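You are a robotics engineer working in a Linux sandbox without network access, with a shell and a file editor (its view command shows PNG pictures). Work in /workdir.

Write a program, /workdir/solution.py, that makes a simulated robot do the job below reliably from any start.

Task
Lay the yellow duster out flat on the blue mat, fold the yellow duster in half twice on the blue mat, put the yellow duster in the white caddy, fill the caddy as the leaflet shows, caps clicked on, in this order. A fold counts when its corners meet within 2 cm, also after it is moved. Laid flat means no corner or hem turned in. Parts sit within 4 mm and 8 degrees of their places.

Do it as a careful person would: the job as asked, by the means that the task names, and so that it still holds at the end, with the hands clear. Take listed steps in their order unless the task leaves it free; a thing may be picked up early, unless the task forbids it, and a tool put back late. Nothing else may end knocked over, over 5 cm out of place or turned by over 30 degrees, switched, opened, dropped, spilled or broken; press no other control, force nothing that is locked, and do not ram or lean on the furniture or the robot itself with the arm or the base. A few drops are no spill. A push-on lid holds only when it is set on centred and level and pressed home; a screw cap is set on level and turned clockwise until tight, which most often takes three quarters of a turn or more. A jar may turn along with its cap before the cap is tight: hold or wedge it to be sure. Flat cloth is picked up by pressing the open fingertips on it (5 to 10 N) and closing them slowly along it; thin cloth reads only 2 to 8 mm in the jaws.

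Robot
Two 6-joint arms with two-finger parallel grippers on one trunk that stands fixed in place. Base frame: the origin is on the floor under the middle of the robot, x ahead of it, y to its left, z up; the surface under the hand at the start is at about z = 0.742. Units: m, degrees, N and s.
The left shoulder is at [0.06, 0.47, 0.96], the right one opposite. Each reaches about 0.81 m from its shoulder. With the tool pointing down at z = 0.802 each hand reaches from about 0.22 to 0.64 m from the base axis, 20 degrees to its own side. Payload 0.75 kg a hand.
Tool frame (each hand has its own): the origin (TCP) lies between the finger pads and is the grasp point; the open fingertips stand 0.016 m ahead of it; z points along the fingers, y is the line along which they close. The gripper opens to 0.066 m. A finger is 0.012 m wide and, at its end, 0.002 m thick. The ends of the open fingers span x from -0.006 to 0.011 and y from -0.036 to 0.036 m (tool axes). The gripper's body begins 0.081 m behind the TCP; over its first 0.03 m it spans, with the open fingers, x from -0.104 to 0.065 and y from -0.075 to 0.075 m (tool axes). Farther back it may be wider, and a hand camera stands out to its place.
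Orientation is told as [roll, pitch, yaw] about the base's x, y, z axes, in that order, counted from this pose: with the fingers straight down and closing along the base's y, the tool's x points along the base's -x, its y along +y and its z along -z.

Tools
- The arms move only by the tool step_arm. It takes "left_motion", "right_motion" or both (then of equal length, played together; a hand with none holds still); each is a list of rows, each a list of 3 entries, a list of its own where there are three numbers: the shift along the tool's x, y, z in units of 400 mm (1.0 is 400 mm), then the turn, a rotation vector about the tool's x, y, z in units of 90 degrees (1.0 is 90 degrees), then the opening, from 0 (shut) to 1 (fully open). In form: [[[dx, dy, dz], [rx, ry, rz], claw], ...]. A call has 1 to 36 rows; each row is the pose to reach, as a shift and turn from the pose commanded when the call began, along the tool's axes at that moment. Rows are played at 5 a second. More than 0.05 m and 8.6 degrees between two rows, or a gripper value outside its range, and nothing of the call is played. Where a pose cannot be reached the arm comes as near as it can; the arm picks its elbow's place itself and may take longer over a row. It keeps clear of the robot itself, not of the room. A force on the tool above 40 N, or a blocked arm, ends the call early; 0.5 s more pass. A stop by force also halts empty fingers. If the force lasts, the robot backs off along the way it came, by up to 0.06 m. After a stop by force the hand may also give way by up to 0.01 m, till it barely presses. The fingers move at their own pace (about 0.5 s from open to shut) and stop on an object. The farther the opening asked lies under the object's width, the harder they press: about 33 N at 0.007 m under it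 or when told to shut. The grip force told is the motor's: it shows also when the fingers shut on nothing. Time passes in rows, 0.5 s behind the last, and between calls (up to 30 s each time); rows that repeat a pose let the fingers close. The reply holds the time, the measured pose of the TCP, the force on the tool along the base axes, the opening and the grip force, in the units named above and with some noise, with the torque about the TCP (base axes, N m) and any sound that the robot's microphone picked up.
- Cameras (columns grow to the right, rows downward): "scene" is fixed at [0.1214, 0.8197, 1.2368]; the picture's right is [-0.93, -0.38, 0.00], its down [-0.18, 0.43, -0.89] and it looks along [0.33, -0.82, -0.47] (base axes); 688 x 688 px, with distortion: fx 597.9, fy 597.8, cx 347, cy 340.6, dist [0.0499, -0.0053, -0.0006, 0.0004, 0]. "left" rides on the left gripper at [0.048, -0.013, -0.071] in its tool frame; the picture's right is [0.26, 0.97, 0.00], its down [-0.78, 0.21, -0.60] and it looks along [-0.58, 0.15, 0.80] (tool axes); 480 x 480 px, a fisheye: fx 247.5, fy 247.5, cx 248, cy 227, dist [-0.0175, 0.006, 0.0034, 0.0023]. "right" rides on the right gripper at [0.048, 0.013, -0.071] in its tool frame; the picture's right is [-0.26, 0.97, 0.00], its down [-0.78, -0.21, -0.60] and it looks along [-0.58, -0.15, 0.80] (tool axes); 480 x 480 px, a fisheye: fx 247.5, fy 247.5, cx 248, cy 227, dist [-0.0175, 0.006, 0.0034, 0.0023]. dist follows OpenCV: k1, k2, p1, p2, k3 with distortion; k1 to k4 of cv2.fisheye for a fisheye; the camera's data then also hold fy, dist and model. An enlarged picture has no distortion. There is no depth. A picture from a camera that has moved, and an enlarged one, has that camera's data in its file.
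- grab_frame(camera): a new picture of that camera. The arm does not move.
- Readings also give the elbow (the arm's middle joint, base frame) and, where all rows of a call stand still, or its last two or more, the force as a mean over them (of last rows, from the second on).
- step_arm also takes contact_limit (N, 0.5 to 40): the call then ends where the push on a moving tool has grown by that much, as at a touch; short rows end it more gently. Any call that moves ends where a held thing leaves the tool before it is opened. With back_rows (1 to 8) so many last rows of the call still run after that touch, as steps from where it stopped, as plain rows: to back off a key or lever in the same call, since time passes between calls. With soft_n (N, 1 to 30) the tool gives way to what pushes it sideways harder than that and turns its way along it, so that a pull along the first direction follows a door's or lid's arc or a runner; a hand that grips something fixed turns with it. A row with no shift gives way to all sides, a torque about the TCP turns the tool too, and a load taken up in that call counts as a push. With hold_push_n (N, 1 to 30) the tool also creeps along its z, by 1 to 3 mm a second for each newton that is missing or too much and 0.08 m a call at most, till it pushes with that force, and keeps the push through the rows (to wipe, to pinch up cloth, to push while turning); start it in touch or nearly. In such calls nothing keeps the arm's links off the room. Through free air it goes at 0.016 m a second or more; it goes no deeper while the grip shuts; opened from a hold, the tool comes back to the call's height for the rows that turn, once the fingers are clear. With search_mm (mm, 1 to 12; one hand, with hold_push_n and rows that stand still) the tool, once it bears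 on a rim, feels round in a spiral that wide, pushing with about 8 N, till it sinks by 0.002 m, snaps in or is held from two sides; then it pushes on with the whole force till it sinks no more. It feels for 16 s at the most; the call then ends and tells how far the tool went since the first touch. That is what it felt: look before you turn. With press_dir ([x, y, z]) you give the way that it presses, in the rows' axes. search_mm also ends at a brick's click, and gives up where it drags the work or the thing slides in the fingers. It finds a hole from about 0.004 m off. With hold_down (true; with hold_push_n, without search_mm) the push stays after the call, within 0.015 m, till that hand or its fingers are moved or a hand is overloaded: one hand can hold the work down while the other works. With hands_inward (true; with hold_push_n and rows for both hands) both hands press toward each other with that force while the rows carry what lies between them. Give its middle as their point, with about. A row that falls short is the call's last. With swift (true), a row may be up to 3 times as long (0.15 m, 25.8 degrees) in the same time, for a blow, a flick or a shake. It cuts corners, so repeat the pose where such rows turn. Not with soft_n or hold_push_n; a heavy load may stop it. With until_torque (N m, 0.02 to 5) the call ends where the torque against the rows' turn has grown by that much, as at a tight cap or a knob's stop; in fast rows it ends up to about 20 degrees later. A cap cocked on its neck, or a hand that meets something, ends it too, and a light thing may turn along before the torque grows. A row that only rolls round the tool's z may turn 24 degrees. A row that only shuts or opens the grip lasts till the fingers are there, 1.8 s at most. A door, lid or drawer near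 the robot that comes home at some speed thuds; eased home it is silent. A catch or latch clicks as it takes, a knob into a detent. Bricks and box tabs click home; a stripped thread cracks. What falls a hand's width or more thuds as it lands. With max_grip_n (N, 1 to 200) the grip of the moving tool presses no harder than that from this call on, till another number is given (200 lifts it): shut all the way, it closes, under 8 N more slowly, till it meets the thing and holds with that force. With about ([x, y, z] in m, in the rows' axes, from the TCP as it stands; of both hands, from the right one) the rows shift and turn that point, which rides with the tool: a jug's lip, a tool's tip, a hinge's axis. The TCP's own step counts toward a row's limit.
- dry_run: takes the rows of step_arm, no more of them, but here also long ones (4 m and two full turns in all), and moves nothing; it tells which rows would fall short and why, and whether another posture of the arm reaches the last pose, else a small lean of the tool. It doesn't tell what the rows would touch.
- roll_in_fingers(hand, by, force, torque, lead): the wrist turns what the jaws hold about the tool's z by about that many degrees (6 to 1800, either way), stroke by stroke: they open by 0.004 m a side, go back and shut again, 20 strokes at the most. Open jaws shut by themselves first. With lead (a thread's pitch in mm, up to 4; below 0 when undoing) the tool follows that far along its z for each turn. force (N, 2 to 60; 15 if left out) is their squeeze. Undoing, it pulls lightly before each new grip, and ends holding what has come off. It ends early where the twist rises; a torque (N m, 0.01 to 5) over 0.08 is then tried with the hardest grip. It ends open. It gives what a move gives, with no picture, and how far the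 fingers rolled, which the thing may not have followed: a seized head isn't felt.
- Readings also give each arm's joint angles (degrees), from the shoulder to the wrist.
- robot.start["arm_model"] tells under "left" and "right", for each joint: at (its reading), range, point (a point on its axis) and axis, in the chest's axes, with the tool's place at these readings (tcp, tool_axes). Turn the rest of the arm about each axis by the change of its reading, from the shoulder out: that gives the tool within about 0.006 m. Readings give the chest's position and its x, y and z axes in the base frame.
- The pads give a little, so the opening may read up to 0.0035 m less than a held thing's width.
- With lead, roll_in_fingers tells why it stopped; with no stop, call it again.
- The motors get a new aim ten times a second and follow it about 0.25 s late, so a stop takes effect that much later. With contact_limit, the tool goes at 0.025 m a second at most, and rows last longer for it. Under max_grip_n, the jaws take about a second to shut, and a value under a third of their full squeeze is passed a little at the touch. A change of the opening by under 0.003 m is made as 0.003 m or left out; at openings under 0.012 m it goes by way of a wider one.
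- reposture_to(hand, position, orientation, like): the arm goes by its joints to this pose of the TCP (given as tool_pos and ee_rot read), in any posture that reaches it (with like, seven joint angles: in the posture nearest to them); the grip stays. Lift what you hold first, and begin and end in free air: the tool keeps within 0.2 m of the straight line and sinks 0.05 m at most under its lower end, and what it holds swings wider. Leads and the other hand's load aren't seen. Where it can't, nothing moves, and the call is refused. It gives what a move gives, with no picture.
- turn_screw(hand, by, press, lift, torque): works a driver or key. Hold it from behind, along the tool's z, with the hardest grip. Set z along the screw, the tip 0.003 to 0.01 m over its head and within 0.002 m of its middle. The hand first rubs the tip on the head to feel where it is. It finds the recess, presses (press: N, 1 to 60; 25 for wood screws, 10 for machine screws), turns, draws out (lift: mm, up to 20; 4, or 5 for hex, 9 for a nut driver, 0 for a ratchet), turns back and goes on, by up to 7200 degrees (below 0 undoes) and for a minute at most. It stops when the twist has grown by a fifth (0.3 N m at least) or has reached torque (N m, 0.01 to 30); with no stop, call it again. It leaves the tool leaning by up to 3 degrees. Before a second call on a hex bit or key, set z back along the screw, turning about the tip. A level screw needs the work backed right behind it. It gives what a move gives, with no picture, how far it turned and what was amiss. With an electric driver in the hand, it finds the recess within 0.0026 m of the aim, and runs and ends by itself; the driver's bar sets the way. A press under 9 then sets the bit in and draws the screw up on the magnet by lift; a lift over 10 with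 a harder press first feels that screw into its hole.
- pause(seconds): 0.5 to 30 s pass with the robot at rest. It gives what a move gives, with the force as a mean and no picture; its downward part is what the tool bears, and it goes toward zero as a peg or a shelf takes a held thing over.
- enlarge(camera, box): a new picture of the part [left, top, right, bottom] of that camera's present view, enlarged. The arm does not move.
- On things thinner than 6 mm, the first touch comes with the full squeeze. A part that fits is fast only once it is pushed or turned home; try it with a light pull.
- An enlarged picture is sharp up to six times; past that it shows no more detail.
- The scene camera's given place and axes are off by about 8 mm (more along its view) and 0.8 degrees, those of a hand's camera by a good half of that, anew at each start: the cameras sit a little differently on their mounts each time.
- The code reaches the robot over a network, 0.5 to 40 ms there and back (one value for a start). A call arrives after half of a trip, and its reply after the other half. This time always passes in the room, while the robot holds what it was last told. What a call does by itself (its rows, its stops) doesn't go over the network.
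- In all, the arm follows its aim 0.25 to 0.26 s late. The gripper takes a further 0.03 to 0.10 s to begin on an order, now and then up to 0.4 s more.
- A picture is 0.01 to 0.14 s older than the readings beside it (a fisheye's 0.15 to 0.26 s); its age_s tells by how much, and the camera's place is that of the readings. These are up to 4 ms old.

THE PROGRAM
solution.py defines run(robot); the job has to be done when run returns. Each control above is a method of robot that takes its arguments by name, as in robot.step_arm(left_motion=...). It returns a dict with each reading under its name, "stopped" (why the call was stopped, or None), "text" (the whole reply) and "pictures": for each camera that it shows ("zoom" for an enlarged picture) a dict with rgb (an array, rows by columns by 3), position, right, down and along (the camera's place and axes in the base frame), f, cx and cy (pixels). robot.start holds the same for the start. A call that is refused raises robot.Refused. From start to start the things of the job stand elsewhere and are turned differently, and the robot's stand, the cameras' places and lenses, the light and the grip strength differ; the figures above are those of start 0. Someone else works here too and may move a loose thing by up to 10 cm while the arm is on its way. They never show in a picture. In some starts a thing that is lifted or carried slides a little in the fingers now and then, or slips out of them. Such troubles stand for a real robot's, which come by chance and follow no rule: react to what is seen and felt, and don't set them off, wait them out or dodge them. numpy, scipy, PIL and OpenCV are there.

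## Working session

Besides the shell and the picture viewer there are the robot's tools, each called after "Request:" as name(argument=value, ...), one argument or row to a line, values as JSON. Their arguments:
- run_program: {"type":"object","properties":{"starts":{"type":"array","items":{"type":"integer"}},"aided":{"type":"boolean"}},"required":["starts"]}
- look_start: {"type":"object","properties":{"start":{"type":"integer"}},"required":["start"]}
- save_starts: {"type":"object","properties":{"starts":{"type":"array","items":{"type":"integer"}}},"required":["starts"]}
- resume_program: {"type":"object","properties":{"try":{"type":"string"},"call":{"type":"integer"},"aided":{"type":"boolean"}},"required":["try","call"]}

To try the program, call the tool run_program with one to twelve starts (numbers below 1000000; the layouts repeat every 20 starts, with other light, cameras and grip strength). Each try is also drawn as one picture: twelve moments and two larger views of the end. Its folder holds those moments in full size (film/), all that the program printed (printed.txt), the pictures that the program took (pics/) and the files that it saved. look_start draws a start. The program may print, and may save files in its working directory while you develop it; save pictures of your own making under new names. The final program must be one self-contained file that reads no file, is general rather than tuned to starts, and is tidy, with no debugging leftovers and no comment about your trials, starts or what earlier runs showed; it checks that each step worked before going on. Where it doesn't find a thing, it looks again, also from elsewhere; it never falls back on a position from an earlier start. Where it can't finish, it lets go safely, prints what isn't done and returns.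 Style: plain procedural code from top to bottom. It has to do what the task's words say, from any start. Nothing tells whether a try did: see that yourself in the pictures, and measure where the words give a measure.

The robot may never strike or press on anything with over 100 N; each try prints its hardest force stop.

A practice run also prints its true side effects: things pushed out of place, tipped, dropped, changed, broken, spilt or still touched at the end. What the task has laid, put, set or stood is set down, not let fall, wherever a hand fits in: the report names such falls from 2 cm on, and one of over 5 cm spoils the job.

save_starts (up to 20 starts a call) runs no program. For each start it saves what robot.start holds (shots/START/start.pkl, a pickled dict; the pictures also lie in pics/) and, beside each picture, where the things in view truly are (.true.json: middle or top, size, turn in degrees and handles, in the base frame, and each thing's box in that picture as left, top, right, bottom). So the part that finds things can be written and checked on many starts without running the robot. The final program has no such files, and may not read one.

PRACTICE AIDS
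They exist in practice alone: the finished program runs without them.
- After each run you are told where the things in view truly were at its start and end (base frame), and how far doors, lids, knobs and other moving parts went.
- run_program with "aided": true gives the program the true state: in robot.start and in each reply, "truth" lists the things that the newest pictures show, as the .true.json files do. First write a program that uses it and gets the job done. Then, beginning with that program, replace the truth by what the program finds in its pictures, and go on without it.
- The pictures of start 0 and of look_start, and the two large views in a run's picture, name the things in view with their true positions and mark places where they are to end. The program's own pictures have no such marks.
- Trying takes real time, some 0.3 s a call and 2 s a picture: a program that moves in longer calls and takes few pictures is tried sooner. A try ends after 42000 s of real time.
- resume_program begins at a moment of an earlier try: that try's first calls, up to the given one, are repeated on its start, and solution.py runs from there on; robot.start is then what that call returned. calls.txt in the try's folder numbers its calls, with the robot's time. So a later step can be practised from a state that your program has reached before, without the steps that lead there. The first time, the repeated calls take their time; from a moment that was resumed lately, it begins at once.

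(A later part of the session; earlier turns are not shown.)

View /workdir/v/brush67.png

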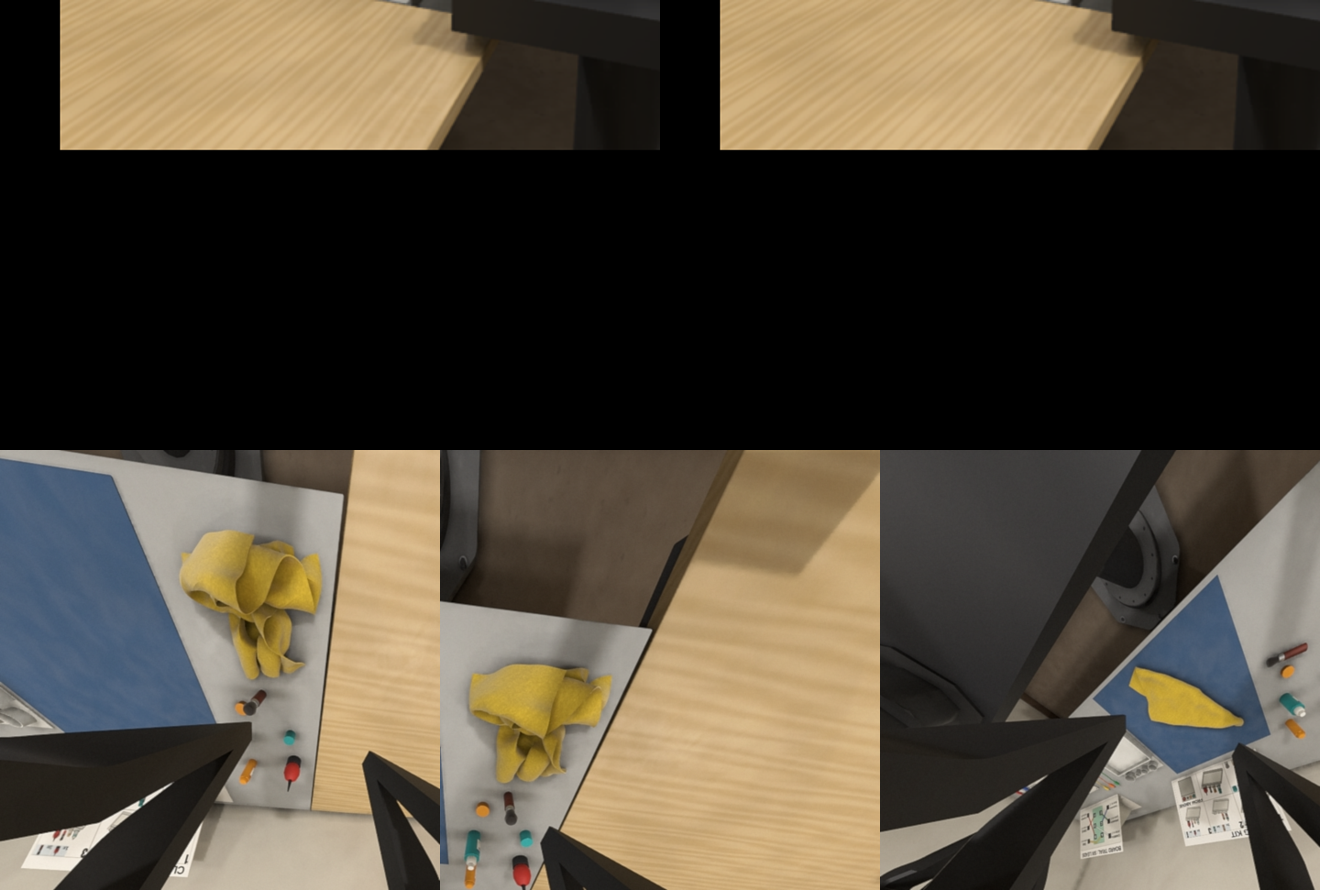

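```bash
cd /workdir; python3 - <<'E'
from PIL import Image
import glob
d='runs/067_start5689/'
ims=[Image.open(d+f).convert('RGB') for f in ['film/02_51s.png','film/03_83s.png']]
print(ims[0].size)
w=ims[0].size[0]
ims=[i.crop((int(w*.1),int(w*.4),int(w*.65),int(w*.8))).resize((660,480),Image.LANCZOS) for i in ims]
W=Image.new('RGB',(1320,480))
W.paste(ims[0],(0,0));W.paste(ims[1],(660,0))
W.save('v/brush67.png')
E
for s in 5682 5688 5698 5685; do echo $s; cat runs/067_start$s/printed.txt; done; cat src/g_clothsee.py
```

```text
(640, 400)
5682
The folded duster and the kit are in the caddy.
5688
The folded duster and the kit are in the caddy.
5698
The folded duster and the kit are in the caddy.
5685
Beginning anew after 291 s: the four corners do not meet.
Beginning anew after 766 s: the four corners do not meet.
Beginning anew after 1032 s: the second fold was not made.
Beginning anew after 1310 s: the corners have parted in the tray.
Beginning anew after 1740 s: the four corners do not meet.
Beginning anew after 2236 s: the second fold was not made.
Beginning anew after 2461 s: the second fold is uneven (183 by 165 mm).
Beginning anew after 2777 s: the corners have parted in the tray.
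Beginning anew after 3140 s: the second fold was not made.
Beginning anew after 3272 s: the second fold was not made.
The folded duster and the kit are in the caddy.


# ---------------------------------------------------------------- seeing the duster

SIDE_LENGTH = 0.313
CELL = 0.0015
PLAN = np.stack([*np.meshgrid(np.arange(0.15, 0.87, CELL), np.arange(-0.6, 0.68, CELL), indexing="ij")], -1)


def cloth_mask(view):
    h, s, v = hsv(view)
    sure = tidy((h > 40) & (h < 62) & (s > 0.5) & (v > 25), 2)
    return tidy((h > 38) & (h < 90) & (s > 0.25) & grow(sure, 8))


def bare_mask(view):
    """Where the mat, the table or the caddy is seen."""
    h, s, v = hsv(view)
    return ((h > 150) & (h < 250) & (s > 0.15) & (v > 50) & ((h > 196) | (s < 0.4))) | ((s < 0.3) & (v > 100))


def footprint(views, heights):
    """The cells of the plan over which, at one of the heights, some camera sees the duster and none sees past it."""
    masks = [(cloth_mask(view), bare_mask(view)) for view in views]
    found = np.zeros(PLAN.shape[:2], bool)
    for z in heights:
        points = np.dstack([PLAN, np.full(PLAN.shape[:2], MAT_Z + z)])
        seen, past = np.zeros_like(found), np.zeros_like(found)
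        for view, (cloth, bare) in zip(views, masks):
            pixels = project(view, points)
            seen |= sample(cloth.astype(np.float32), pixels) > 0.5
            past |= sample((bare & ~cloth).astype(np.float32), pixels) > 0.5
        found |= seen & ~past
    labels, count = ndimage.label(tidy(found, 2))
    sizes = np.bincount(labels.ravel())[1:]
    return ndimage.binary_fill_holes(labels == 1 + sizes.argmax()) if count and sizes.max() * CELL ** 2 > 0.004 else None


def outline_of(cells):
    """Points 2 mm apart round a footprint, anticlockwise."""
    contour = max(cv2.findContours(cells.astype(np.uint8), cv2.RETR_EXTERNAL, cv2.CHAIN_APPROX_NONE)[0], key=len)[:, 0]
    points = ndimage.gaussian_filter1d(PLAN[contour[:, 1], contour[:, 0]], 1.0, axis=0, mode="wrap")
    if cv2.contourArea(points.astype(np.float32), True) < 0:
        points = points[::-1]
    points = np.vstack([points, points[:1]])
    along = np.r_[0, np.cumsum(norm(np.diff(points, axis=0)))]
    marks = np.arange(0, along[-1], 0.002)
    return np.c_[np.interp(marks, along, points[:, 0]), np.interp(marks, along, points[:, 1])]


def cross(a, b):
    return a[..., 0] * b[..., 1] - a[..., 1] * b[..., 0]


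def inner_angles(outline, span):
    ahead, behind = np.roll(outline, -span, 0) - outline, np.roll(outline, span, 0) - outline
    return np.degrees(np.arctan2(cross(ahead, behind), (ahead * behind).sum(1))) % 360


def outline_tips(outline):
    """The outline's convex vertices: place, inward direction, angle and index."""
    angles = inner_angles(outline, 10)
    found = []
    for i in np.flatnonzero((angles < 150) & (angles == ndimage.minimum_filter1d(angles, 21, mode="wrap"))):
        ahead = np.roll(outline, -i, 0)
        behind = np.roll(ahead[::-1], 1, 0)
        a, b = unit(ahead[13] - ahead[3]), unit(behind[13] - behind[3])
        found.append(dict(at=outline[i], inward=unit(unit(ahead[18] - ahead[0]) + unit(behind[18] - behind[0])), index=i,
                          angle=np.degrees(np.arctan2(cross(a, b), a @ b))))
    return found


def bulge(outline, a, b):
    """How far the outline strays from the straight line between two of its points, the shorter way round."""
    i, j = sorted(norm(outline - point).argmin() for point in (a, b))
    between = outline[i:j + 1] if j - i < len(outline) / 2 else np.vstack([outline[j:], outline[:i + 1]])
    return np.abs(cross(between - a, unit(b - a))).max()


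def edge_at(cloth, near, inward):
    """The point of the outline on the line through a point, on the side that inward points away from."""
    off = cloth["outline"] - near
    return near + inward * (off[np.abs(cross(off, inward)) < 0.012] @ inward).min()


def survey_pose(hand, centre):
    heading = bearing(hand, centre)
    out = min(0.46, norm(centre[:2] - S["shoulder"][hand][:2]) - 0.13)
    return at_height(S["shoulder"][hand][:2] + out * direction(heading), 1.13), facing(heading, 8), JAW


def box_round(centre, half, top=MAT_Z):
    return np.array([[centre[0] + a * half, centre[1] + b * half, z] for a in (-1, 0, 1) for b in (-1, 0, 1) for z in (MAT_Z, top)])


def quad_of(outline):
    """The four corners of a roughly rectangular outline, anticlockwise, and those of the least rectangle round it."""
    box = cv2.boxPoints(cv2.minAreaRect((outline * 1000).astype(np.float32))).astype(float) / 1000
    box = box if cross(box[1] - box[0], box[2] - box[1]) > 0 else box[::-1]
    outward = unit(box - np.roll(box, 1, 0)) + unit(box - np.roll(box, -1, 0))
    return np.array([sharpened(outline, i) for i in (outline @ outward.T).argmax(0)]), box


def sharpened(outline, index):
    """Where the two sides of a rounded vertex meet."""
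    ahead = np.roll(outline, -index, 0)
    behind = np.roll(ahead[::-1], 1, 0)
    (p, a), (q, b) = [(side[5:12].mean(0), unit(side[14:22].mean(0) - side[5:12].mean(0))) for side in (ahead, behind)]
    shift = p + a * cross(q - p, b) / (cross(a, b) + 1e-9) - outline[index]
    return outline[index] + shift * min(1, 0.008 / norm(shift))


def describe_cloth(views):
    cells = footprint(views, (0.002, 0.012, 0.024))
    if cells is None:
        return None
    outline = outline_of(cells)
    corners, box = quad_of(outline)
    return dict(views=views, outline=outline, tips=outline_tips(outline), centre=PLAN[cells].mean(0),
                share=cells.sum() * (CELL / SIDE_LENGTH) ** 2, corners=corners, box=box)


def survey(centre, half=0.25):
    """Look down on the duster from two places: with both hands, or with one where it lies to a side."""
    if abs(centre[1]) < 0.21:
        travel({hand: survey_pose(hand, centre) for hand in HANDS}, hold=1)
        return describe_cloth([look(hand, box_round(centre, half)) for hand in HANDS])
    hand, views = "left" if centre[1] > 0 else "right", []
    for shift in ([0.06, 0.05], [0.0, -0.12]):
        R = facing(bearing(hand, centre), 8)
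        p = pulled_in(hand, at_height(centre + np.multiply(shift, [1, SIDE[hand]]), 1.02), R)
        travel({hand: (p, R, JAW), OTHER[hand]: rest_pose(OTHER[hand])}, hold=1)
        views.append(look(hand, box_round(centre, 0.7 * half)))
    return describe_cloth(views)


def find_cloth(near, half=0.25):
    """Look for the duster about a place, and then all over the table."""
    for spot in [near] + list(S["mat"][:2] + np.array([[0, 0], [-0.1, 0.34], [-0.05, -0.34], [0.15, 0.3]])):
        cloth = survey(spot, half)
        if cloth is not None and np.abs(cloth["outline"] - spot).max() > 0.96 * half:
            cloth = survey(cloth["centre"], 0.28)
        if cloth is not None:
            return cloth
        half = 0.3
    raise GiveUp("the duster was not found")


def cloth_light(view):
    """The logarithm of the duster's brightness, far less beside it; where fingers are in the way; and where the duster is."""
    if "light" not in view:
        light, seen = np.log(view["rgb"][..., :2].astype(np.float32).mean(2) + 5), cloth_mask(view)
        view["light"] = np.dstack([np.where(seen, light, light - 0.6), grow(finger_mask(view), 14), seen]).astype(np.float32)
    return view["light"]


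def edges_at(view, at, outward):
    """The edges that are met on the way out through a point, each as a point and a direction. The last is the outline.

    The edge of a layer that lies on another shows as a thin dark line."""
    along = np.array([-outward[1], outward[0], 0])
    out, across, slopes = np.arange(-0.045, 0.06, 0.0005), np.arange(-0.011, 0.0111, 0.001), np.arange(-0.3, 0.31, 0.05)
    outward, drops = at_height(outward, 0), []
    for slope in slopes:
        points = at + (out[:, None] + slope * across)[..., None] * outward + across[:, None] * along
        light, hidden, seen = cv2.split(sample(cloth_light(view), project(view, points), 1))
        light = ndimage.gaussian_filter1d(ndimage.uniform_filter1d(light, 5, axis=1), 1.0, axis=0)
        lines = ndimage.grey_closing(light, size=(13, 1)) - light
        steps = np.roll(light, 2, 0) - np.roll(light, -2, 0) - 0.15
        drops.append(np.median(np.maximum(lines, steps) * (ndimage.maximum_filter(hidden, 7) < 0.5), axis=1)[:-2])
    drop = np.max(drops, axis=0)
    drop[:6] = 0
    last = np.flatnonzero((seen[:, len(across) // 2] > 0.5) & (hidden[:, len(across) // 2] < 0.5))
    peaks = signal.find_peaks(drop, 0.04, distance=5, prominence=0.025)[0]
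    return [((at + out[i] * outward)[:2], unit(along + slopes[np.array(drops)[:, i - 1:i + 2].sum(1).argmax()] * outward)[:2])
            for i in peaks if len(last) and i < last[-1] + 4]


def top_corner(view, near, sides):
    """The corner of the uppermost layer, looked for about a point; sides are the two outward directions there."""
    corner = near[:2] - 0.02 * (sides[0] + sides[1])
    edges = [(corner, sides[1]), (corner, sides[0])]
    for i in (0, 1, 0, 1):
        found = edges_at(view, at_height(corner - 0.014 * sides[1 - i], near[2]), sides[i])
        if not found:
            return None
        edges[i] = found[0]
        (p, a), (q, b) = edges
        corner = p + a * cross(q - p, b) / cross(a, b)
    return corner


def outer_corners(view, near, sides):
    """The corners of the duster's outline about a point that point out between two directions, and the corner of the angle that just holds them."""
    steps = np.arange(-0.06, 0.04, 0.0005)
    plan = near[:2] + steps[:, None, None] * sides[0] + steps[:, None] * sides[1]
    pixels = project(view, np.dstack([plan, np.full(plan.shape[:2], near[2])]))
    seen, hidden = sample(cloth_mask(view).astype(np.float32), pixels) > 0.5, sample(cloth_light(view), pixels, 1)[..., 1] > 0.5
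    contours = cv2.findContours(seen.astype(np.uint8), cv2.RETR_EXTERNAL, cv2.CHAIN_APPROX_NONE)[0]
    if not contours:
        return [], near[:2]
    cells = max(contours, key=len)[:, 0]
    reach = ndimage.gaussian_filter1d(cells.sum(1).astype(float), 1, mode="wrap")
    peaks = signal.find_peaks(np.roll(reach, -reach.argmin()), prominence=4)[0] + reach.argmin()
    close = cells[np.abs(cells - cells[reach.argmax()]).max(1) < 70]
    return ([plan[row, column] for column, row in cells[peaks % len(cells)] if min(row, column) > 10 and not hidden[row, column]],
            plan[close[:, 1].max(), close[:, 0].max()])


def on_mat(points, margin=0.0):
    return (np.abs((points - S["mat"][:2]) @ turn_z(S["mat"][2])[:2, :2]) < MAT_HALF - margin).all()


def ground_at(xy):
    """The height of what a thing lies or stands on there."""
    if "caddy" in S and np.abs((xy[:2] - S["caddy"][:2]) @ turn_z(S["caddy"][2])[:2, :2]).max() < TRAY_HALF:
        return FLOOR_Z
    return MAT_Z if on_mat(xy[:2]) else TABLE_Z
```

View /workdir/v/brush67.png

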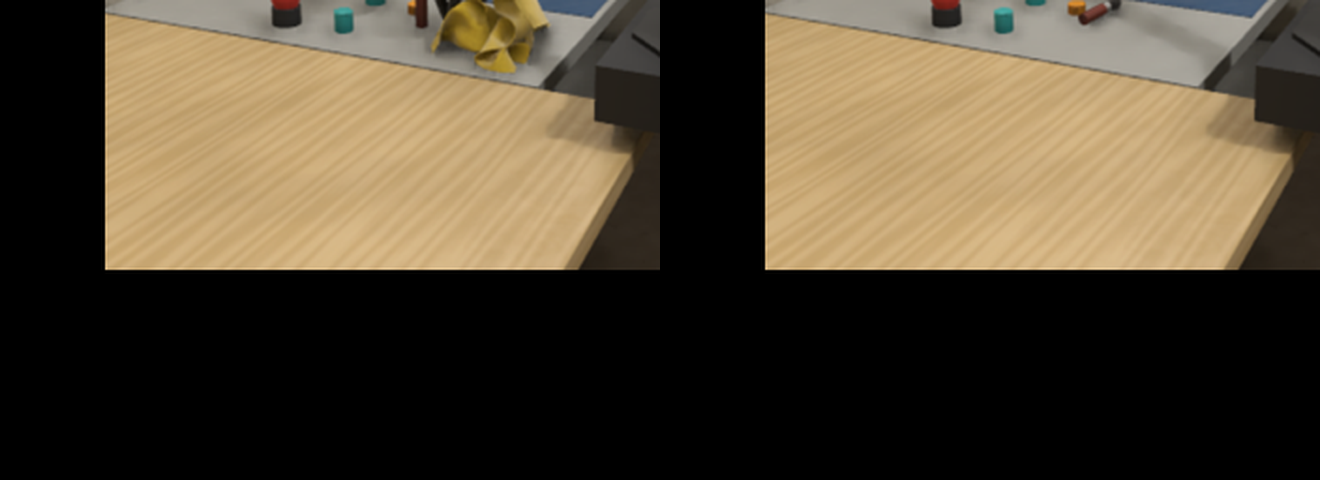

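```bash
cd /workdir; cat dev/devtools.py; ls dev; cat dev/smoke.py; grep -l "TRAY" runs/*/dbg.txt | wc -l; grep -l "EVEN2" runs/*/dbg.txt | cut -c6-8 | uniq -c | tr '\n' ' '
```

```text
# ================= development only =================
import os, pickle, time, json, traceback
np.set_printoptions(precision=4, suppress=True, linewidth=170)
DEV = dict(log=[], t0=time.time(), n=0)
def dbg(*a):
    with open('dbg.txt', 'a') as f:
        print('[%d %.0fs]' % (DEV['n'], S['reply']['t'] if 'reply' in S else 0), *a, file=f)
def start_no():
    return int(os.getcwd().split('start')[-1].split('_')[0])
class Spy:
    def __init__(s, robot): s.r = robot; s.start = robot.start; s.Refused = robot.Refused
    def __getattr__(s, name):
        def call(**kw):
            r = getattr(s.r, name)(**kw)
            DEV['n'] += 1
            if r.get('truth'): DEV['truth'] = {**DEV.get('truth', {}), **{t['name'] + ('2' if t['name'] == 'white caddy' and 'centre' in t else ''): t for t in r['truth']}}
            e = {k: v for k, v in r.items() if k not in ('pictures',)}
            e.update(n=DEV['n'], wall=time.time() - DEV['t0'], call=name, kw=kw, aim=dict(S.get('aim', {})), command=dict(S.get('command', {})))
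            DEV['log'].append(e)
            if r.get('stopped'): dbg('STOP', r['stopped'])
            for k in r:
                if 'sound' in k or 'heard' in k: dbg('SOUND', k, r[k])
            return r
        return call
def truth(name): return DEV['truth'][name]
_look = look
def look(camera, around=None):
    v = _look(camera, around)
    v['n'] = DEV['n']
    DEV['log'][-1]['view'] = {k: x for k, x in v.items() if k != 'rgb'}
    DEV['log'][-1]['view']['_live'] = v if 'mat' not in S else None
    return v
def state(): return {k: v for k, v in S.items() if k not in ('robot', 'tables')}
def checkpoint(name):
    pickle.dump((DEV['n'], state()), open('ck_%s.pkl' % name, 'wb')); dbg('CHECKPOINT', name, DEV['n'])
def restore(robot, path):
    n, st = pickle.load(open(path, 'rb')); S.clear(); S.update(st); S['robot'] = robot; DEV['n'] = n; S.setdefault('adrift', set()); S['tables'] = {}
def dev_run(robot, body):
    spy = Spy(robot)
    DEV['truth'] = {t['name'] + ('2' if t['name'] == 'white caddy' and 'centre' in t else ''): t for t in robot.start.get('truth') or []}
    try: body(spy)
    except Exception:
        dbg(traceback.format_exc()); print(traceback.format_exc().strip().split("\n")[-1])
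    finally:
        for e in DEV['log']:
            if 'view' in e:
                live = e['view'].pop('_live')
                if live is not None: e['view'].update(p=live['p'], R=live['R'])
        dbg('wall', round(time.time() - DEV['t0']))
        pickle.dump((DEV['log'], state()), open('log.pkl', 'wb'))
def to_mine(p):
    t = truth('blue mat')['top']; p = np.array(p, float)
    return (p - [t[0], t[1], 0]) @ turn_z(S['mat'][2]).T + [S['mat'][0], S['mat'][1], 0]
def true_corners(): return to_mine(truth('yellow duster')['own_corners'])
def tcloth(tag=''):
    if 'yellow duster' in DEV.get('truth', {}): dbg('T', tag, *tgaps(), ((true_corners() - [0, 0, MAT_Z]) * 1000).round().astype(int).tolist())
def load_run(name):
    import glob
    d = glob.glob('/workdir/runs/' + name)[0]
    log, st = pickle.load(open(d + '/log.pkl', 'rb')); S.clear(); S.update(st); S.setdefault('adrift', set()); S['tables'] = {}
    files = [f for f in sorted(glob.glob(d + '/pics/*.png'), key=lambda f: int(os.path.basename(f).split('_')[0])) if not os.path.basename(f).startswith('000')]
    es = [e for e in log if 'view' in e]
    files = files[len(files) - len(es):] if len(files) > len(es) else files
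    for e, f in zip(es, files): e['view']['file'] = f; e['view']['truth'] = e.get('truth')
    return log, [e['view'] for e in es]
def img(v):
    if 'rgb' not in v: v['rgb'] = cv2.imread(v['file'])[..., ::-1].copy()
    return v
def grid(ims, cols, out='/workdir/v/a.png'):
    h = max(i.shape[0] for i in ims); w = max(i.shape[1] for i in ims)
    ims = [np.pad(i, ((0, h - i.shape[0]), (0, w - i.shape[1]), (0, 0))) for i in ims]
    while len(ims) % cols: ims.append(ims[0] * 0)
    cv2.imwrite(out, np.vstack([np.hstack(ims[i:i + cols]) for i in range(0, len(ims), cols)])[..., ::-1])
def true_parts():
    for n, t in [('bottle', 'screen mist bottle'), ('tube', 'swab tube'), ('brush', 'lens brush'), ('blower', 'air blower'), ('bottle cap', 'bottle cap'), ('tube cap', 'tube cap')]:
        if t in DEV['truth']: S['parts'][n] = (at_height(to_mine(truth(t)['centre']), 0.74), UP)
    m = truth('blue mat')['top']; S['caddy'] = np.r_[to_mine([m[0] - .047, m[1] - .335, 0])[:2], S['mat'][2]]
def plan_image(cloth, marks=(), half=0.25, n=330, centre=None):
    c = cloth['centre'] if centre is None else centre
    xs = c[0] + np.linspace(half, -half, n); ys = c[1] + np.linspace(half, -half, n)
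    P = np.stack([*np.meshgrid(xs, ys, indexing='ij'), np.full((n, n), MAT_Z)], -1)
    ims = [sample(v['rgb'], project(v, P)) for v in cloth['views'][:2]]
    im = np.ascontiguousarray(np.where((ims[0].max(2) < 0.6 * ims[-1].max(2))[..., None], ims[-1], ims[0]))
    px = lambda p: (int(round((c[1] + half - p[1]) / (2 * half) * (n - 1))), int(round((c[0] + half - p[0]) / (2 * half) * (n - 1))))
    for p in cloth['outline'][::3]: cv2.circle(im, px(p), 0, (255, 0, 0), -1)
    for i, t in enumerate(cloth['tips']): cv2.putText(im, str(i), px(t['at'] - 0.015 * t['inward'] + [-.005, .005]), 0, 0.4, (255, 255, 255), 1)
    for p in cloth.get('true', []): cv2.circle(im, px(p), 4, (255, 0, 255) if p[2] > 0.752 else (0, 0, 0), 1)
    for p in marks: cv2.drawMarker(im, px(p), (0, 255, 0), cv2.MARKER_CROSS, 9, 2)
    return im
def tgaps():
    if 'yellow duster' not in DEV.get('truth', {}): return ''
    C = true_corners(); return truth('yellow duster')['lies_open'], np.round([norm(C[i] - C[j]) * 1000 for i, j in ((0, 1), (1, 2), (2, 3), (3, 0), (0, 2), (1, 3))]).astype(int).tolist()
def snap(cloth, marks=(), tag=''):
    marks = [g[0] + g[1] @ TIP for g in marks.values()] if isinstance(marks, dict) else marks or ()
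    if 'yellow duster' in DEV.get('truth', {}) and DEV['log'][-1].get('truth') is not None:
        cloth['true'] = true_corners(); cloth['open'] = truth('yellow duster')['lies_open']
    im = plan_image(cloth, marks)
    cv2.putText(im, '%d n%d %s open %s' % (start_no(), DEV['n'], tag, cloth.get('open')), (3, 12), 0, 0.42, (255, 255, 255), 1)
    cv2.imwrite('snap_%04d.png' % DEV['n'], im[..., ::-1])
    pickle.dump({**{k: x for k, x in cloth.items() if k not in ('views', 'cells')}, 'tag': tag, 'marks': marks,
                 'views': [v['n'] for v in cloth['views']]}, open('cloth_%04d.pkl' % DEV['n'], 'wb'))

TN = {'bottle': 'screen mist bottle', 'tube': 'swab tube', 'brush': 'lens brush', 'blower': 'air blower', 'bottle cap': 'bottle cap', 'tube cap': 'tube cap'}
def off_truth(name, place):
    t = DEV.get('truth', {}).get(TN[name])
    if not t or 'blue mat' not in DEV['truth']: return ''
    return 'err %s tilt %.1f/%s' % (((middle_of(name, place) - to_mine(t['centre'])) * 1000).round(1).tolist(), np.degrees(np.arccos(min(1, place[1][2]))), t.get('tilt'))
def load_truth(log):
    DEV['truth'] = {}
    for l in log:
        for t in l.get('truth') or []: DEV['truth'].setdefault(t['name'] + ('2' if t['name'] == 'white caddy' and 'centre' in t else ''), t)
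def true_off(name):
    T = DEV.get('truth', {}); t = T.get(TN[name])
    if not t: return ''
    if name in CAP_ON:
        b = CAP_ON[name][0]; ref = np.array(T[TN[b]]['centre']) + [0, 0, CAP_ON[name][1] - PARTS[b][1] / 2 + PARTS[name][1] / 2]
    else:
        if 'white caddy' not in T: return ''
        ref = np.array(T['white caddy']['top']) + [WELL_ROW, WELLS[name][0], PARTS[name][1] / 2]
    return ((np.array(t['centre']) - ref) * 1000).round(1).tolist(), t.get('tilt')
def peek(hand, tag, half=0.04, scene=True):
    dbg('P', tag, 'w', width(hand), 'f', S['reply'][hand + '_grip_force'], 'F', S['reply'][hand + '_force'], 'miss', (miss(hand) * 1000).round(1).tolist()); tcloth(tag)
    if V.get('peek'):
        p, R = pose(hand); tip = p + R @ TIP
        box = np.array([tip + half * np.array([a, b, c]) for a in (-1, 1) for b in (-1, 1) for c in (-0.5, 0.5)])
        cam = hand if half < 0.06 else 'scene'
        im = cv2.resize(look(cam, box)['rgb'], (400, 400), interpolation=cv2.INTER_AREA)
        cv2.putText(im, '%d %s' % (DEV['n'], tag), (3, 16), 0, 0.55, (255, 255, 255), 1); cv2.imwrite('peek_%04d.png' % DEV['n'], im[..., ::-1])
def variant():
    f='/workdir/dev/queue.txt'; lines=open(f).read().strip().split('\n')
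    open(f,'w').write('\n'.join(lines[1:] or lines)); dbg('VARIANT',lines[0]); return eval(lines[0])
def saved_cloth(path): return pickle.load(open('/workdir/runs/'+path,'rb'))
def mark(tag, cloth=None):
    if 'yellow duster' in DEV.get('truth', {}):
        if tag == 'FLAT':
            C = true_corners(); o = np.argsort(C[:, 0])
            T = sorted(o[:2], key=lambda i: -C[i, 1]); B = sorted(o[2:], key=lambda i: -C[i, 1])
            DEV['round'] = DEV.get('round', -1) + 1
            V.update(round_variant(DEV['round']))
            dbg('ROUND', DEV['round'], round_variant(DEV['round'])); dbg('ORDER', [int(i) for i in (T[1], B[1], B[0], T[0])])
        tcloth(tag)
    if cloth is not None:
        checkpoint('%s%d' % (tag, DEV.get('round', 0)))
        if tag != 'FLAT': snap(cloth, (), tag)
def round_variant(r): return {}
__pycache__
an1.py
an10.py
an11.py
an12.py
an13.py
an14.py
an15.py
an16.py
an17.py
an2.py
an20.py
an21.py
an3.py
an4.py
an5.py
an6.py
an7.py
an8.py
an9.py
bench_locate.py
c1.py
c2.py
cal1.pkl
cam0.py
chk1.py
chk2.py
corn2.pkl
corn2.py
corn3.py
d.sh
devtools.py
e10.py
e11.py
e12.py
e13.py
e14.py
e15.py
e16.py
e17.py
e18.py
e19.py
e2.py
e20.py
e21.py
e22.py
e3.py
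e4.py
e5.py
e6.py
e7.py
e8.py
e9.py
ed.py
edgetest.py
edgetest2.py
f2.pkl
final_067.py
flatshow.py
gap1.py
gap2.py
heelshow.py
heelshow2.py
kin0.py
lg.py
lib0.py
lint.py
locate_cases.pkl
locate_out.pkl
m1.py
m10.py
m11.py
m14.py
m15.py
m16.py
m17.py
m2.py
m3.py
m4.py
m5.py
m6.py
m7.py
m8.py
m9.py
mk_locate.py
mock.py
nips.py
old_classical.txt
old_pushback.txt
old_shovel.txt
old_tent.txt
old_twist.txt
p1.py
p2.py
p3.py
p4.py
p5.py
p6.py
p7.py
p8.py
pk1.py
pk2.py
pk3.py
pk4.py
pk5.py
pk6.py
pk7.py
pk8.py
pk9.py
ply0.py
ply1.py
plyshow.py
pm.py
queue.txt
run_locate.py
servo.npy
sh.sh
sheet_end.py
show64.py
show65.py
show_tag.py
smoke.py
sn1.py
sn2.py
sol.py
src_026
src_028
src_032
src_034
src_035
src_035b
src_036a
src_038
src_039
src_040
src_040b
src_041
src_043
src_044
src_045
src_060
src_061
src_063
src_064
src_065b
src_067
stat15.py
stat15b.py
stat16.py
stat17.py
stat18.py
stat19.py
stat20.py
stat21.py
stat22.py
stat23.py
stat24.py
stat25.py
stat26.py
stat27.py
stat28.py
stat29.py
stat30.py
stat31.py
stat32.py
stat33.py
stat34.py
stat35.py
stat36.py
stat37.py
stat38.py
stat39.py
stat40.py
stat41.py
stat42.py
stat43.py
stat44.py
stat45.py
stat46.py
stat47.py
stat48.py
stat49.py
stat50.py
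stat51.py
stat52.py
stat53.py
t1.py
t2.py
t3.py
t4.py
t5.py
t6.py
t7.py
t8.py
t9.py
turned.py
zs.py
# runs the FINAL build's cloth code on a kinematic stand-in with recorded pictures, to catch exceptions
import sys,random; sys.path.insert(0,'/workdir/dev'); sys.path.insert(0,'/workdir')
import sol, solution as F, numpy as np, cv2
log,vs=sol.load_run(sys.argv[1]); S=F.S; S.update(sol.S); S['stowed']=set(); S.setdefault('crease aside',0.003); S['parts']={}
ply=[v for v in vs if v.get('tag')]
def send(rows,**o):
    S['reply']['t']+=1
    for h,r in rows.items():
        p,R,op=r[-1]; S['command'][h]=(p,R); S['joints'][h]=F.inverse(h,p,R,S['joints'][h]); S['reply'][h+'_grip_width']=op if op>0 else random.choice([0,0.0021,0.0021,0.0035,0.005]); S['reply'][h+'_grip_force']=16
F.send=send; F.command_for=lambda h,q: F.forward(h,q)[:2]; F.find_track=lambda h: S['adrift'].discard(h)
def look(cam,around=None):
    c=np.mean(around,0)[:2] if around is not None else S['mat'][:2]
    v=min(random.sample(ply,min(len(ply),12)),key=lambda v:F.norm(F.on_plane(v,[[240,240]],0.742)[0,:2]-c))
    return dict(sol.img(v))
F.look=look
def rect(c,a,b):
    k=np.array([c+[-a,-b],c+[a,-b],c+[a,b],c+[-a,b]]); cells=np.zeros(F.PLAN.shape[:2],np.uint8); cv2.fillPoly(cells,[np.round((k-F.PLAN[0,0])/F.CELL)[:,::-1].astype(np.int32)],1)
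    o=F.outline_of(cells); return dict(corners=k,box=k,centre=c,outline=o,tips=F.outline_tips(o),share=cells.sum()*(F.CELL/F.SIDE_LENGTH)**2)
c=F.work_centre(); sq=rect(c,.157,.157); st=rect(c-[.03,0],.088,.157); st2=rect(c-[.03,0],.08,.157)
F.margin_at_=F.margin_at
F.margin_at=lambda h,n,i:(F.margin_at_(h,n,i)[0]*0+n,random.choice([0,.008]))
F.even_out_=F.even_out; F.even_out=lambda cl:(F.even_out_(cl),c-[.11,0])[1]
F.has_cloth_=F.has_cloth
for k in range(int(sys.argv[2])):
    pk=rect(c+[-.03,.02],random.choice([.081,.086,.091]),.08); seq=[st,st2,pk,pk]+[rect(S['caddy'][:2],.08,.08)]*4
    F.find_cloth=lambda *a: seq.pop(0); F.find_caddy=lambda:None
    ff=F.first_fold; F.first_fold=lambda cl:ff(cl) or True
    cl,flaw=F.fold_twice(sq); F.first_fold=ff
    F.learn_skew(pk); F.square_up(pk)
    print(flaw, '|', F.into_tray(pk)[1], round(float(S['crease aside']),4))
F.smooth(rect(c,.148,.148)); print(F.spread_toward(sq,0), F.best_pair(st,False,1) is not None, F.fetch(st,np.array([1,0]),0)); F.survey_pose('left',c); F.withdraw()
print(len(F.spots_beside_mat('blower',[sol.img(vs[0])],c)))
73
     12 041       8 042       7 043      10 044       8 045      10 061      11 062       9 063       9 064 
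```

```bash
cd /workdir; grep -hE "FOLD2|EVEN2|TRAY|SIZE|read |VERDICT|SKEW|reach " runs/064_start5645/dbg.txt | cut -c1-260 | head -40; cat src/c_motion.py
```

```text
[98 150s] STEP 4 spread 0.962 [309.0, 288.0, 297.0, 316.0] [1, 1, 1, 1] (0.94, [303, 306, 311, 319, 446, 431])
[132 203s] SIZE [180, 323] 0.57
[134 207s] read l [334.0, 233.0] rim [-31.0, -0.0] [[-29.0, -1.0]]
[135 207s] read r [340.0, -83.0] rim [-29.0, 0.0] [[-25.0, 2.0]]
[144 217s] read l [317.0, 229.0] rim [-13.0, 3.0] [[-11.0, 3.0]]
[145 217s] read r [323.0, -85.0] rim [-13.0, -0.0] [[-11.0, 3.0]]
[152 224s] read l [303.0, 227.0] rim [0.0, 5.0] []
[153 224s] read r [310.0, -89.0] rim [-0.0, 1.0] []
[156 227s] SIZE [161, 327] 0.519
[195 272s] T FOLD2 0.25 [12, 35, 27, 3, 27, 12] [[311, 136, 4], [306, 125, 4], [337, 141, 1], [311, 135, 1]]
[195 272s] CHECKPOINT FOLD20 195
[197 277s] read l [444.0, 125.0] rim [26.0, 13.0] [[24.0, -3.0], [-1.0, 9.0]]
[197 277s] SKEW 6 26 4.9
[197 277s] SIZE [167, 162] 0.26
[199 281s] read l [306.0, 127.0] rim [-0.0, 15.0] [[4.0, 9.0], [28.0, 15.0]]
[203 287s] read l [306.0, 127.0] rim [-0.0, 15.0] [[4.0, 9.0], [28.0, 15.0]]
[206 290s] T EVEN2 0.25 [12, 35, 27, 3, 27, 12] [[311, 136, 4], [306, 125, 4], [337, 141, 1], [311, 135, 1]]
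[206 290s] CHECKPOINT EVEN20 206
[206 290s] VERDICT False
[302 449s] SIZE [190, 327] 0.584
[304 452s] read l [353.0, 237.0] rim [-63.0, -11.0] [[-63.0, -11.0]]
[305 452s] read r [337.0, -76.0] rim [-29.0, -15.0] [[-26.0, -15.0]]
[314 463s] read l [318.0, 226.0] rim [-28.0, -0.0] [[-28.0, -1.0]]
[315 463s] read r [323.0, -89.0] rim [-14.0, -2.0] [[-11.0, -1.0]]
[324 474s] read l [295.0, 219.0] rim [-5.0, 6.0] [[-4.0, 6.0]]
[325 474s] read r [311.0, -97.0] rim [-2.0, 0.0] []
[328 477s] SIZE [164, 326] 0.52
[353 510s] T FOLD2 0.26 [11, 12, 10, 7, 17, 7] [[288, 136, 4], [296, 132, 10], [302, 127, 1], [294, 132, 3]]
[353 510s] CHECKPOINT FOLD21 353
[355 514s] read l [438.0, 142.0] rim [11.0, 5.0] [[10.0, -19.0]]
[355 514s] SKEW 6 11 7.0
[355 514s] SIZE [167, 164] 0.276
[357 519s] read l [296.0, 136.0] rim [-9.0, -0.0] [[-9.0, -1.0]]
[361 524s] read l [296.0, 137.0] rim [-9.0, -1.0] [[-9.0, -1.0]]
[364 527s] T EVEN2 0.26 [11, 12, 10, 7, 17, 7] [[288, 136, 4], [296, 132, 10], [302, 127, 1], [294, 132, 3]]
[364 527s] CHECKPOINT EVEN21 364
[364 527s] SIZE [171, 165] 0.28
[383 554s] T TRAY 0.27 [11, 10, 8, 6, 13, 10] [[335, -161, 9], [346, -161, 12], [346, -167, 4], [339, -163, 5]]
[383 554s] CHECKPOINT TRAY1 383
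[383 554s] SIZE [165, 167] 0.274
# ---------------------------------------------------------------- motion

FRICTION = np.radians([0.28, 0.27, 0.48, 0.14, 0.14, 0.34])     # how far a moving joint trails its command, without load


def begin(robot):
    start = robot.start
    chest = np.array(start["chest position"])
    S.clear()
    S.update(robot=robot, shoulder={}, offset={}, mount={}, mount_read={}, command={}, aim={}, lead={},
             joints={}, lens=start["pictures"], gain={}, scene_fix=np.zeros(6), parts={}, tables={}, adrift=set(), clicks=0)
    S.update({"last seen": {}, "stowed": set(), "side shift": np.zeros(3), "crease aside": 0.003})
    for hand in HANDS:
        S["shoulder"][hand] = np.round(chest, 2) + [0.06, 0.47 * SIDE[hand], 0]
        S["offset"][hand] = np.zeros(6)
        S["lead"][hand] = np.zeros(6)
    take_readings(start)
    for hand in HANDS:
        p, R = read_pose(hand)
        picture = start["pictures"][hand]
        S["mount_read"][hand] = (R.T @ (picture["position"] - p), R.T @ camera_axes(picture))
        S["mount"][hand] = np.zeros(6)
        S["aim"][hand] = (p, R, min(start[hand + "_grip_width"], JAW))
        lose_track(hand)


def read_pose(hand):
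    reply = S["reply"]
    R = Rotation.from_euler("xyz", reply[hand + "_ee_rot"], degrees=True).as_matrix() @ DOWN
    return np.array(reply[hand + "_tool_pos"]), R


def take_readings(reply):
    S["reply"] = reply
    S["clicks"] += any(sound in str(reply.get("heard")) for sound in ("click", "snap"))
    for hand in HANDS:
        told = np.radians(np.delete(reply[hand + "_joint angles"], 2))
        S["joints"][hand] = inverse(hand, *read_pose(hand), told)


def pose(hand):
    """Where the TCP truly is, and its axes."""
    return forward(hand, S["joints"][hand] + S["offset"][hand])[:2]


def width(hand):
    return S["reply"][hand + "_grip_width"]


def tcp_for(tips, R):
    """The TCP that puts the middle of the fingertips at tips."""
    return np.asarray(tips, float) - R @ TIP


def friction(hand, q):
    return FRICTION + [0, 0.5, 0, 0, 0, 0] * np.abs(sag(hand, q))


def command_for(hand, q):
    """The pose to command so that the motors come to the angles q."""
    return forward(hand, q - sag(hand, q) + friction(hand, q) * S["lead"][hand])[:2]


def lose_track(hand, opening=None):
    """After a move that the robot ended or steered by itself, go on from where the hand is."""
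    S["aim"][hand] = (*pose(hand), S["aim"][hand][2] if opening is None else opening)
    S["lead"][hand] = np.zeros(6)
    S["command"][hand] = command_for(hand, S["joints"][hand])
    S["adrift"].add(hand)


def find_track(hand):
    """In free air, command a pose outright, so that the commanded pose is known again and the wrist is not flipped."""
    q = inverse(hand, *read_pose(hand))
    p, R = command_for(hand, q)
    try:
        reply = S["robot"].reposture_to(hand=hand, position=p.tolist(), like=np.insert(np.degrees(q), 2, 0).tolist(),
                                        orientation=Rotation.from_matrix(R @ DOWN).as_euler("xyz", degrees=True).tolist())
    except S["robot"].Refused:
        return
    take_readings(reply)
    S["command"][hand] = (p, R)
    S["adrift"].discard(hand)


def send(rows, **options):
    """Play commanded poses (position, axes, opening), as many for each hand. Returns why it stopped, or None."""
    count = len(next(iter(rows.values())))
    size = int(np.ceil(count / np.ceil(count / 36)))
    for first in range(0, count, size):
        motions = {}
        for hand, poses in rows.items():
            p0, R0 = S["command"][hand]
            motions[hand + "_motion"] = [
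                [(R0.T @ (p - p0) / 0.4).tolist(), (rotlog(R0.T @ R) / (np.pi / 2)).tolist(),
                 float(np.clip(opening / JAW, 0, 1))] for p, R, opening in poses[first:first + size]]
        reply = S["robot"].step_arm(**motions, **options)
        take_readings(reply)
        stopped = reply["stopped"] or ("out of reach" if "out of reach" in reply["text"] else None)
        for hand, poses in rows.items():
            S["command"][hand] = poses[first:first + size][-1][:2]
            if stopped:
                lose_track(hand, poses[first:first + size][-1][2])
        if reply["stopped"] and len(rows) == 1:
            lose_track(OTHER[next(iter(rows))])       # a stop also resets the command of the hand that holds still
        if stopped:
            return stopped
    return None


def follow(paths, hold=0, **options):
    """Move through true poses, one a row, and then rest for hold rows."""
    rows = {}
    for hand, path in paths.items():
        before = inverse(hand, *S["aim"][hand][:2], S["joints"][hand])
        rows[hand] = []
        for p, R, opening in path:
            q = inverse(hand, p, R, before)
            lead = S["lead"][hand]
            extra = (lead - np.clip(lead, -1, 1)) * np.exp(-np.abs(q - before).max() / np.radians(12))
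            S["lead"][hand] = np.clip(lead + (q - before) / np.radians(0.12), np.minimum(extra, 0) - 1, np.maximum(extra, 0) + 1)
            rows[hand].append((*command_for(hand, q - S["offset"][hand]), opening))
            before = q
        S["aim"][hand] = path[-1]
    rows = split_long_rows(rows)
    return send({hand: r + [r[-1]] * hold for hand, r in rows.items()}, **options)


def blend(a, b, t):
    return a[0] + (b[0] - a[0]) * t, a[1] @ rotvec(rotlog(a[1].T @ b[1]) * t), a[2] + (b[2] - a[2]) * t


def stride(a, b, step, turn):
    return max(norm(b[0] - a[0]) / step, np.degrees(norm(rotlog(a[1].T @ b[1]))) / turn)


def split_long_rows(rows):
    last = {hand: (*S["command"][hand], r[0][2]) for hand, r in rows.items()}
    out = {hand: [] for hand in rows}
    for i in range(len(next(iter(rows.values())))):
        parts = int(max(stride(last[h], rows[h][i], 0.0495, 8.5) for h in rows)) + 1
        for hand in rows:
            out[hand] += [blend(last[hand], rows[hand][i], k / parts) for k in range(1, parts + 1)]
            last[hand] = rows[hand][i]
    return out


def move(goals, step=0.042, turn=7.2, hold=0, **options):
    """Move hands along straight lines through waypoints (position, axes, opening); None keeps a value."""
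    ways = {}
    for hand, points in goals.items():
        ways[hand] = [S["aim"][hand]]
        for point in points if isinstance(points, list) else [points]:
            point = tuple(point) + (None,) * (3 - len(point))
            ways[hand].append(tuple(old if new is None else new for old, new in zip(ways[hand][-1], point)))
    legs = max(len(way) for way in ways.values()) - 1
    for way in ways.values():
        way += [way[-1]] * (legs + 1 - len(way))
    lengths = [max(max(stride(w[i], w[i + 1], step, turn), abs(w[i + 1][2] - w[i][2]) / 0.03, 1e-3)
                   for w in ways.values()) for i in range(legs)]
    ends = np.cumsum([0] + lengths)
    count = int(np.ceil(ends[-1] + (1.0 if ends[-1] > 1 else 0)))
    pace = np.minimum(1, np.minimum(np.arange(count) + 0.7, (count - np.arange(count) - 0.5) / 1.3))
    marks = np.interp(np.cumsum(pace) / pace.sum() * ends[-1], ends, np.arange(legs + 1))
    paths = {hand: [blend(way[min(int(m), legs - 1)], way[min(int(m), legs - 1) + 1], m - min(int(m), legs - 1))
                    for m in marks] for hand, way in ways.items()}
    return follow(paths, hold, **options)


def set_jaws(openings, rows=1, hold=0, **options):
    """Open or shut the fingers over so many rows while the arms hold their commands."""
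    poses = {}
    for hand, opening in openings.items():
        p, R, before = S["aim"][hand]
        poses[hand] = [(*S["command"][hand], o) for o in list(np.linspace(before, opening, rows + 1)[1:]) + [opening] * hold]
        S["aim"][hand] = (p, R, opening)
    return send(poses, **options)


def miss(hand):
    """From where the TCP is to where it should be."""
    return S["aim"][hand][0] - pose(hand)[0]


def settle(hands, tolerance=0.001, tries=3, slack=0.0):
    """Take out what sag and friction have left of the error, in free air. The height may stay off by slack."""
    for _ in range(tries):
        rows = {}
        for hand in hands:
            p, R, opening = S["aim"][hand]
            p = p - np.clip(miss(hand)[2], -slack, slack) * UP
            if norm(p - pose(hand)[0]) < tolerance and norm(rotlog(R.T @ pose(hand)[1])) < np.radians(1):
                continue
            now = S["joints"][hand]
            q = inverse(hand, p, R, now) - S["offset"][hand]
            lead = (inverse(hand, *S["command"][hand], now) + sag(hand, now) - now) / friction(hand, now)
            way = np.sign(q - now) * (np.abs(q - now) > np.radians(0.07))
            S["lead"][hand] = np.where(way == 0, 0.8 * lead, way * np.clip(way * lead, 0.85, 3))
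            rows[hand] = [(*command_for(hand, q), opening)]
        if not rows:
            return
        send(split_long_rows(rows))
```

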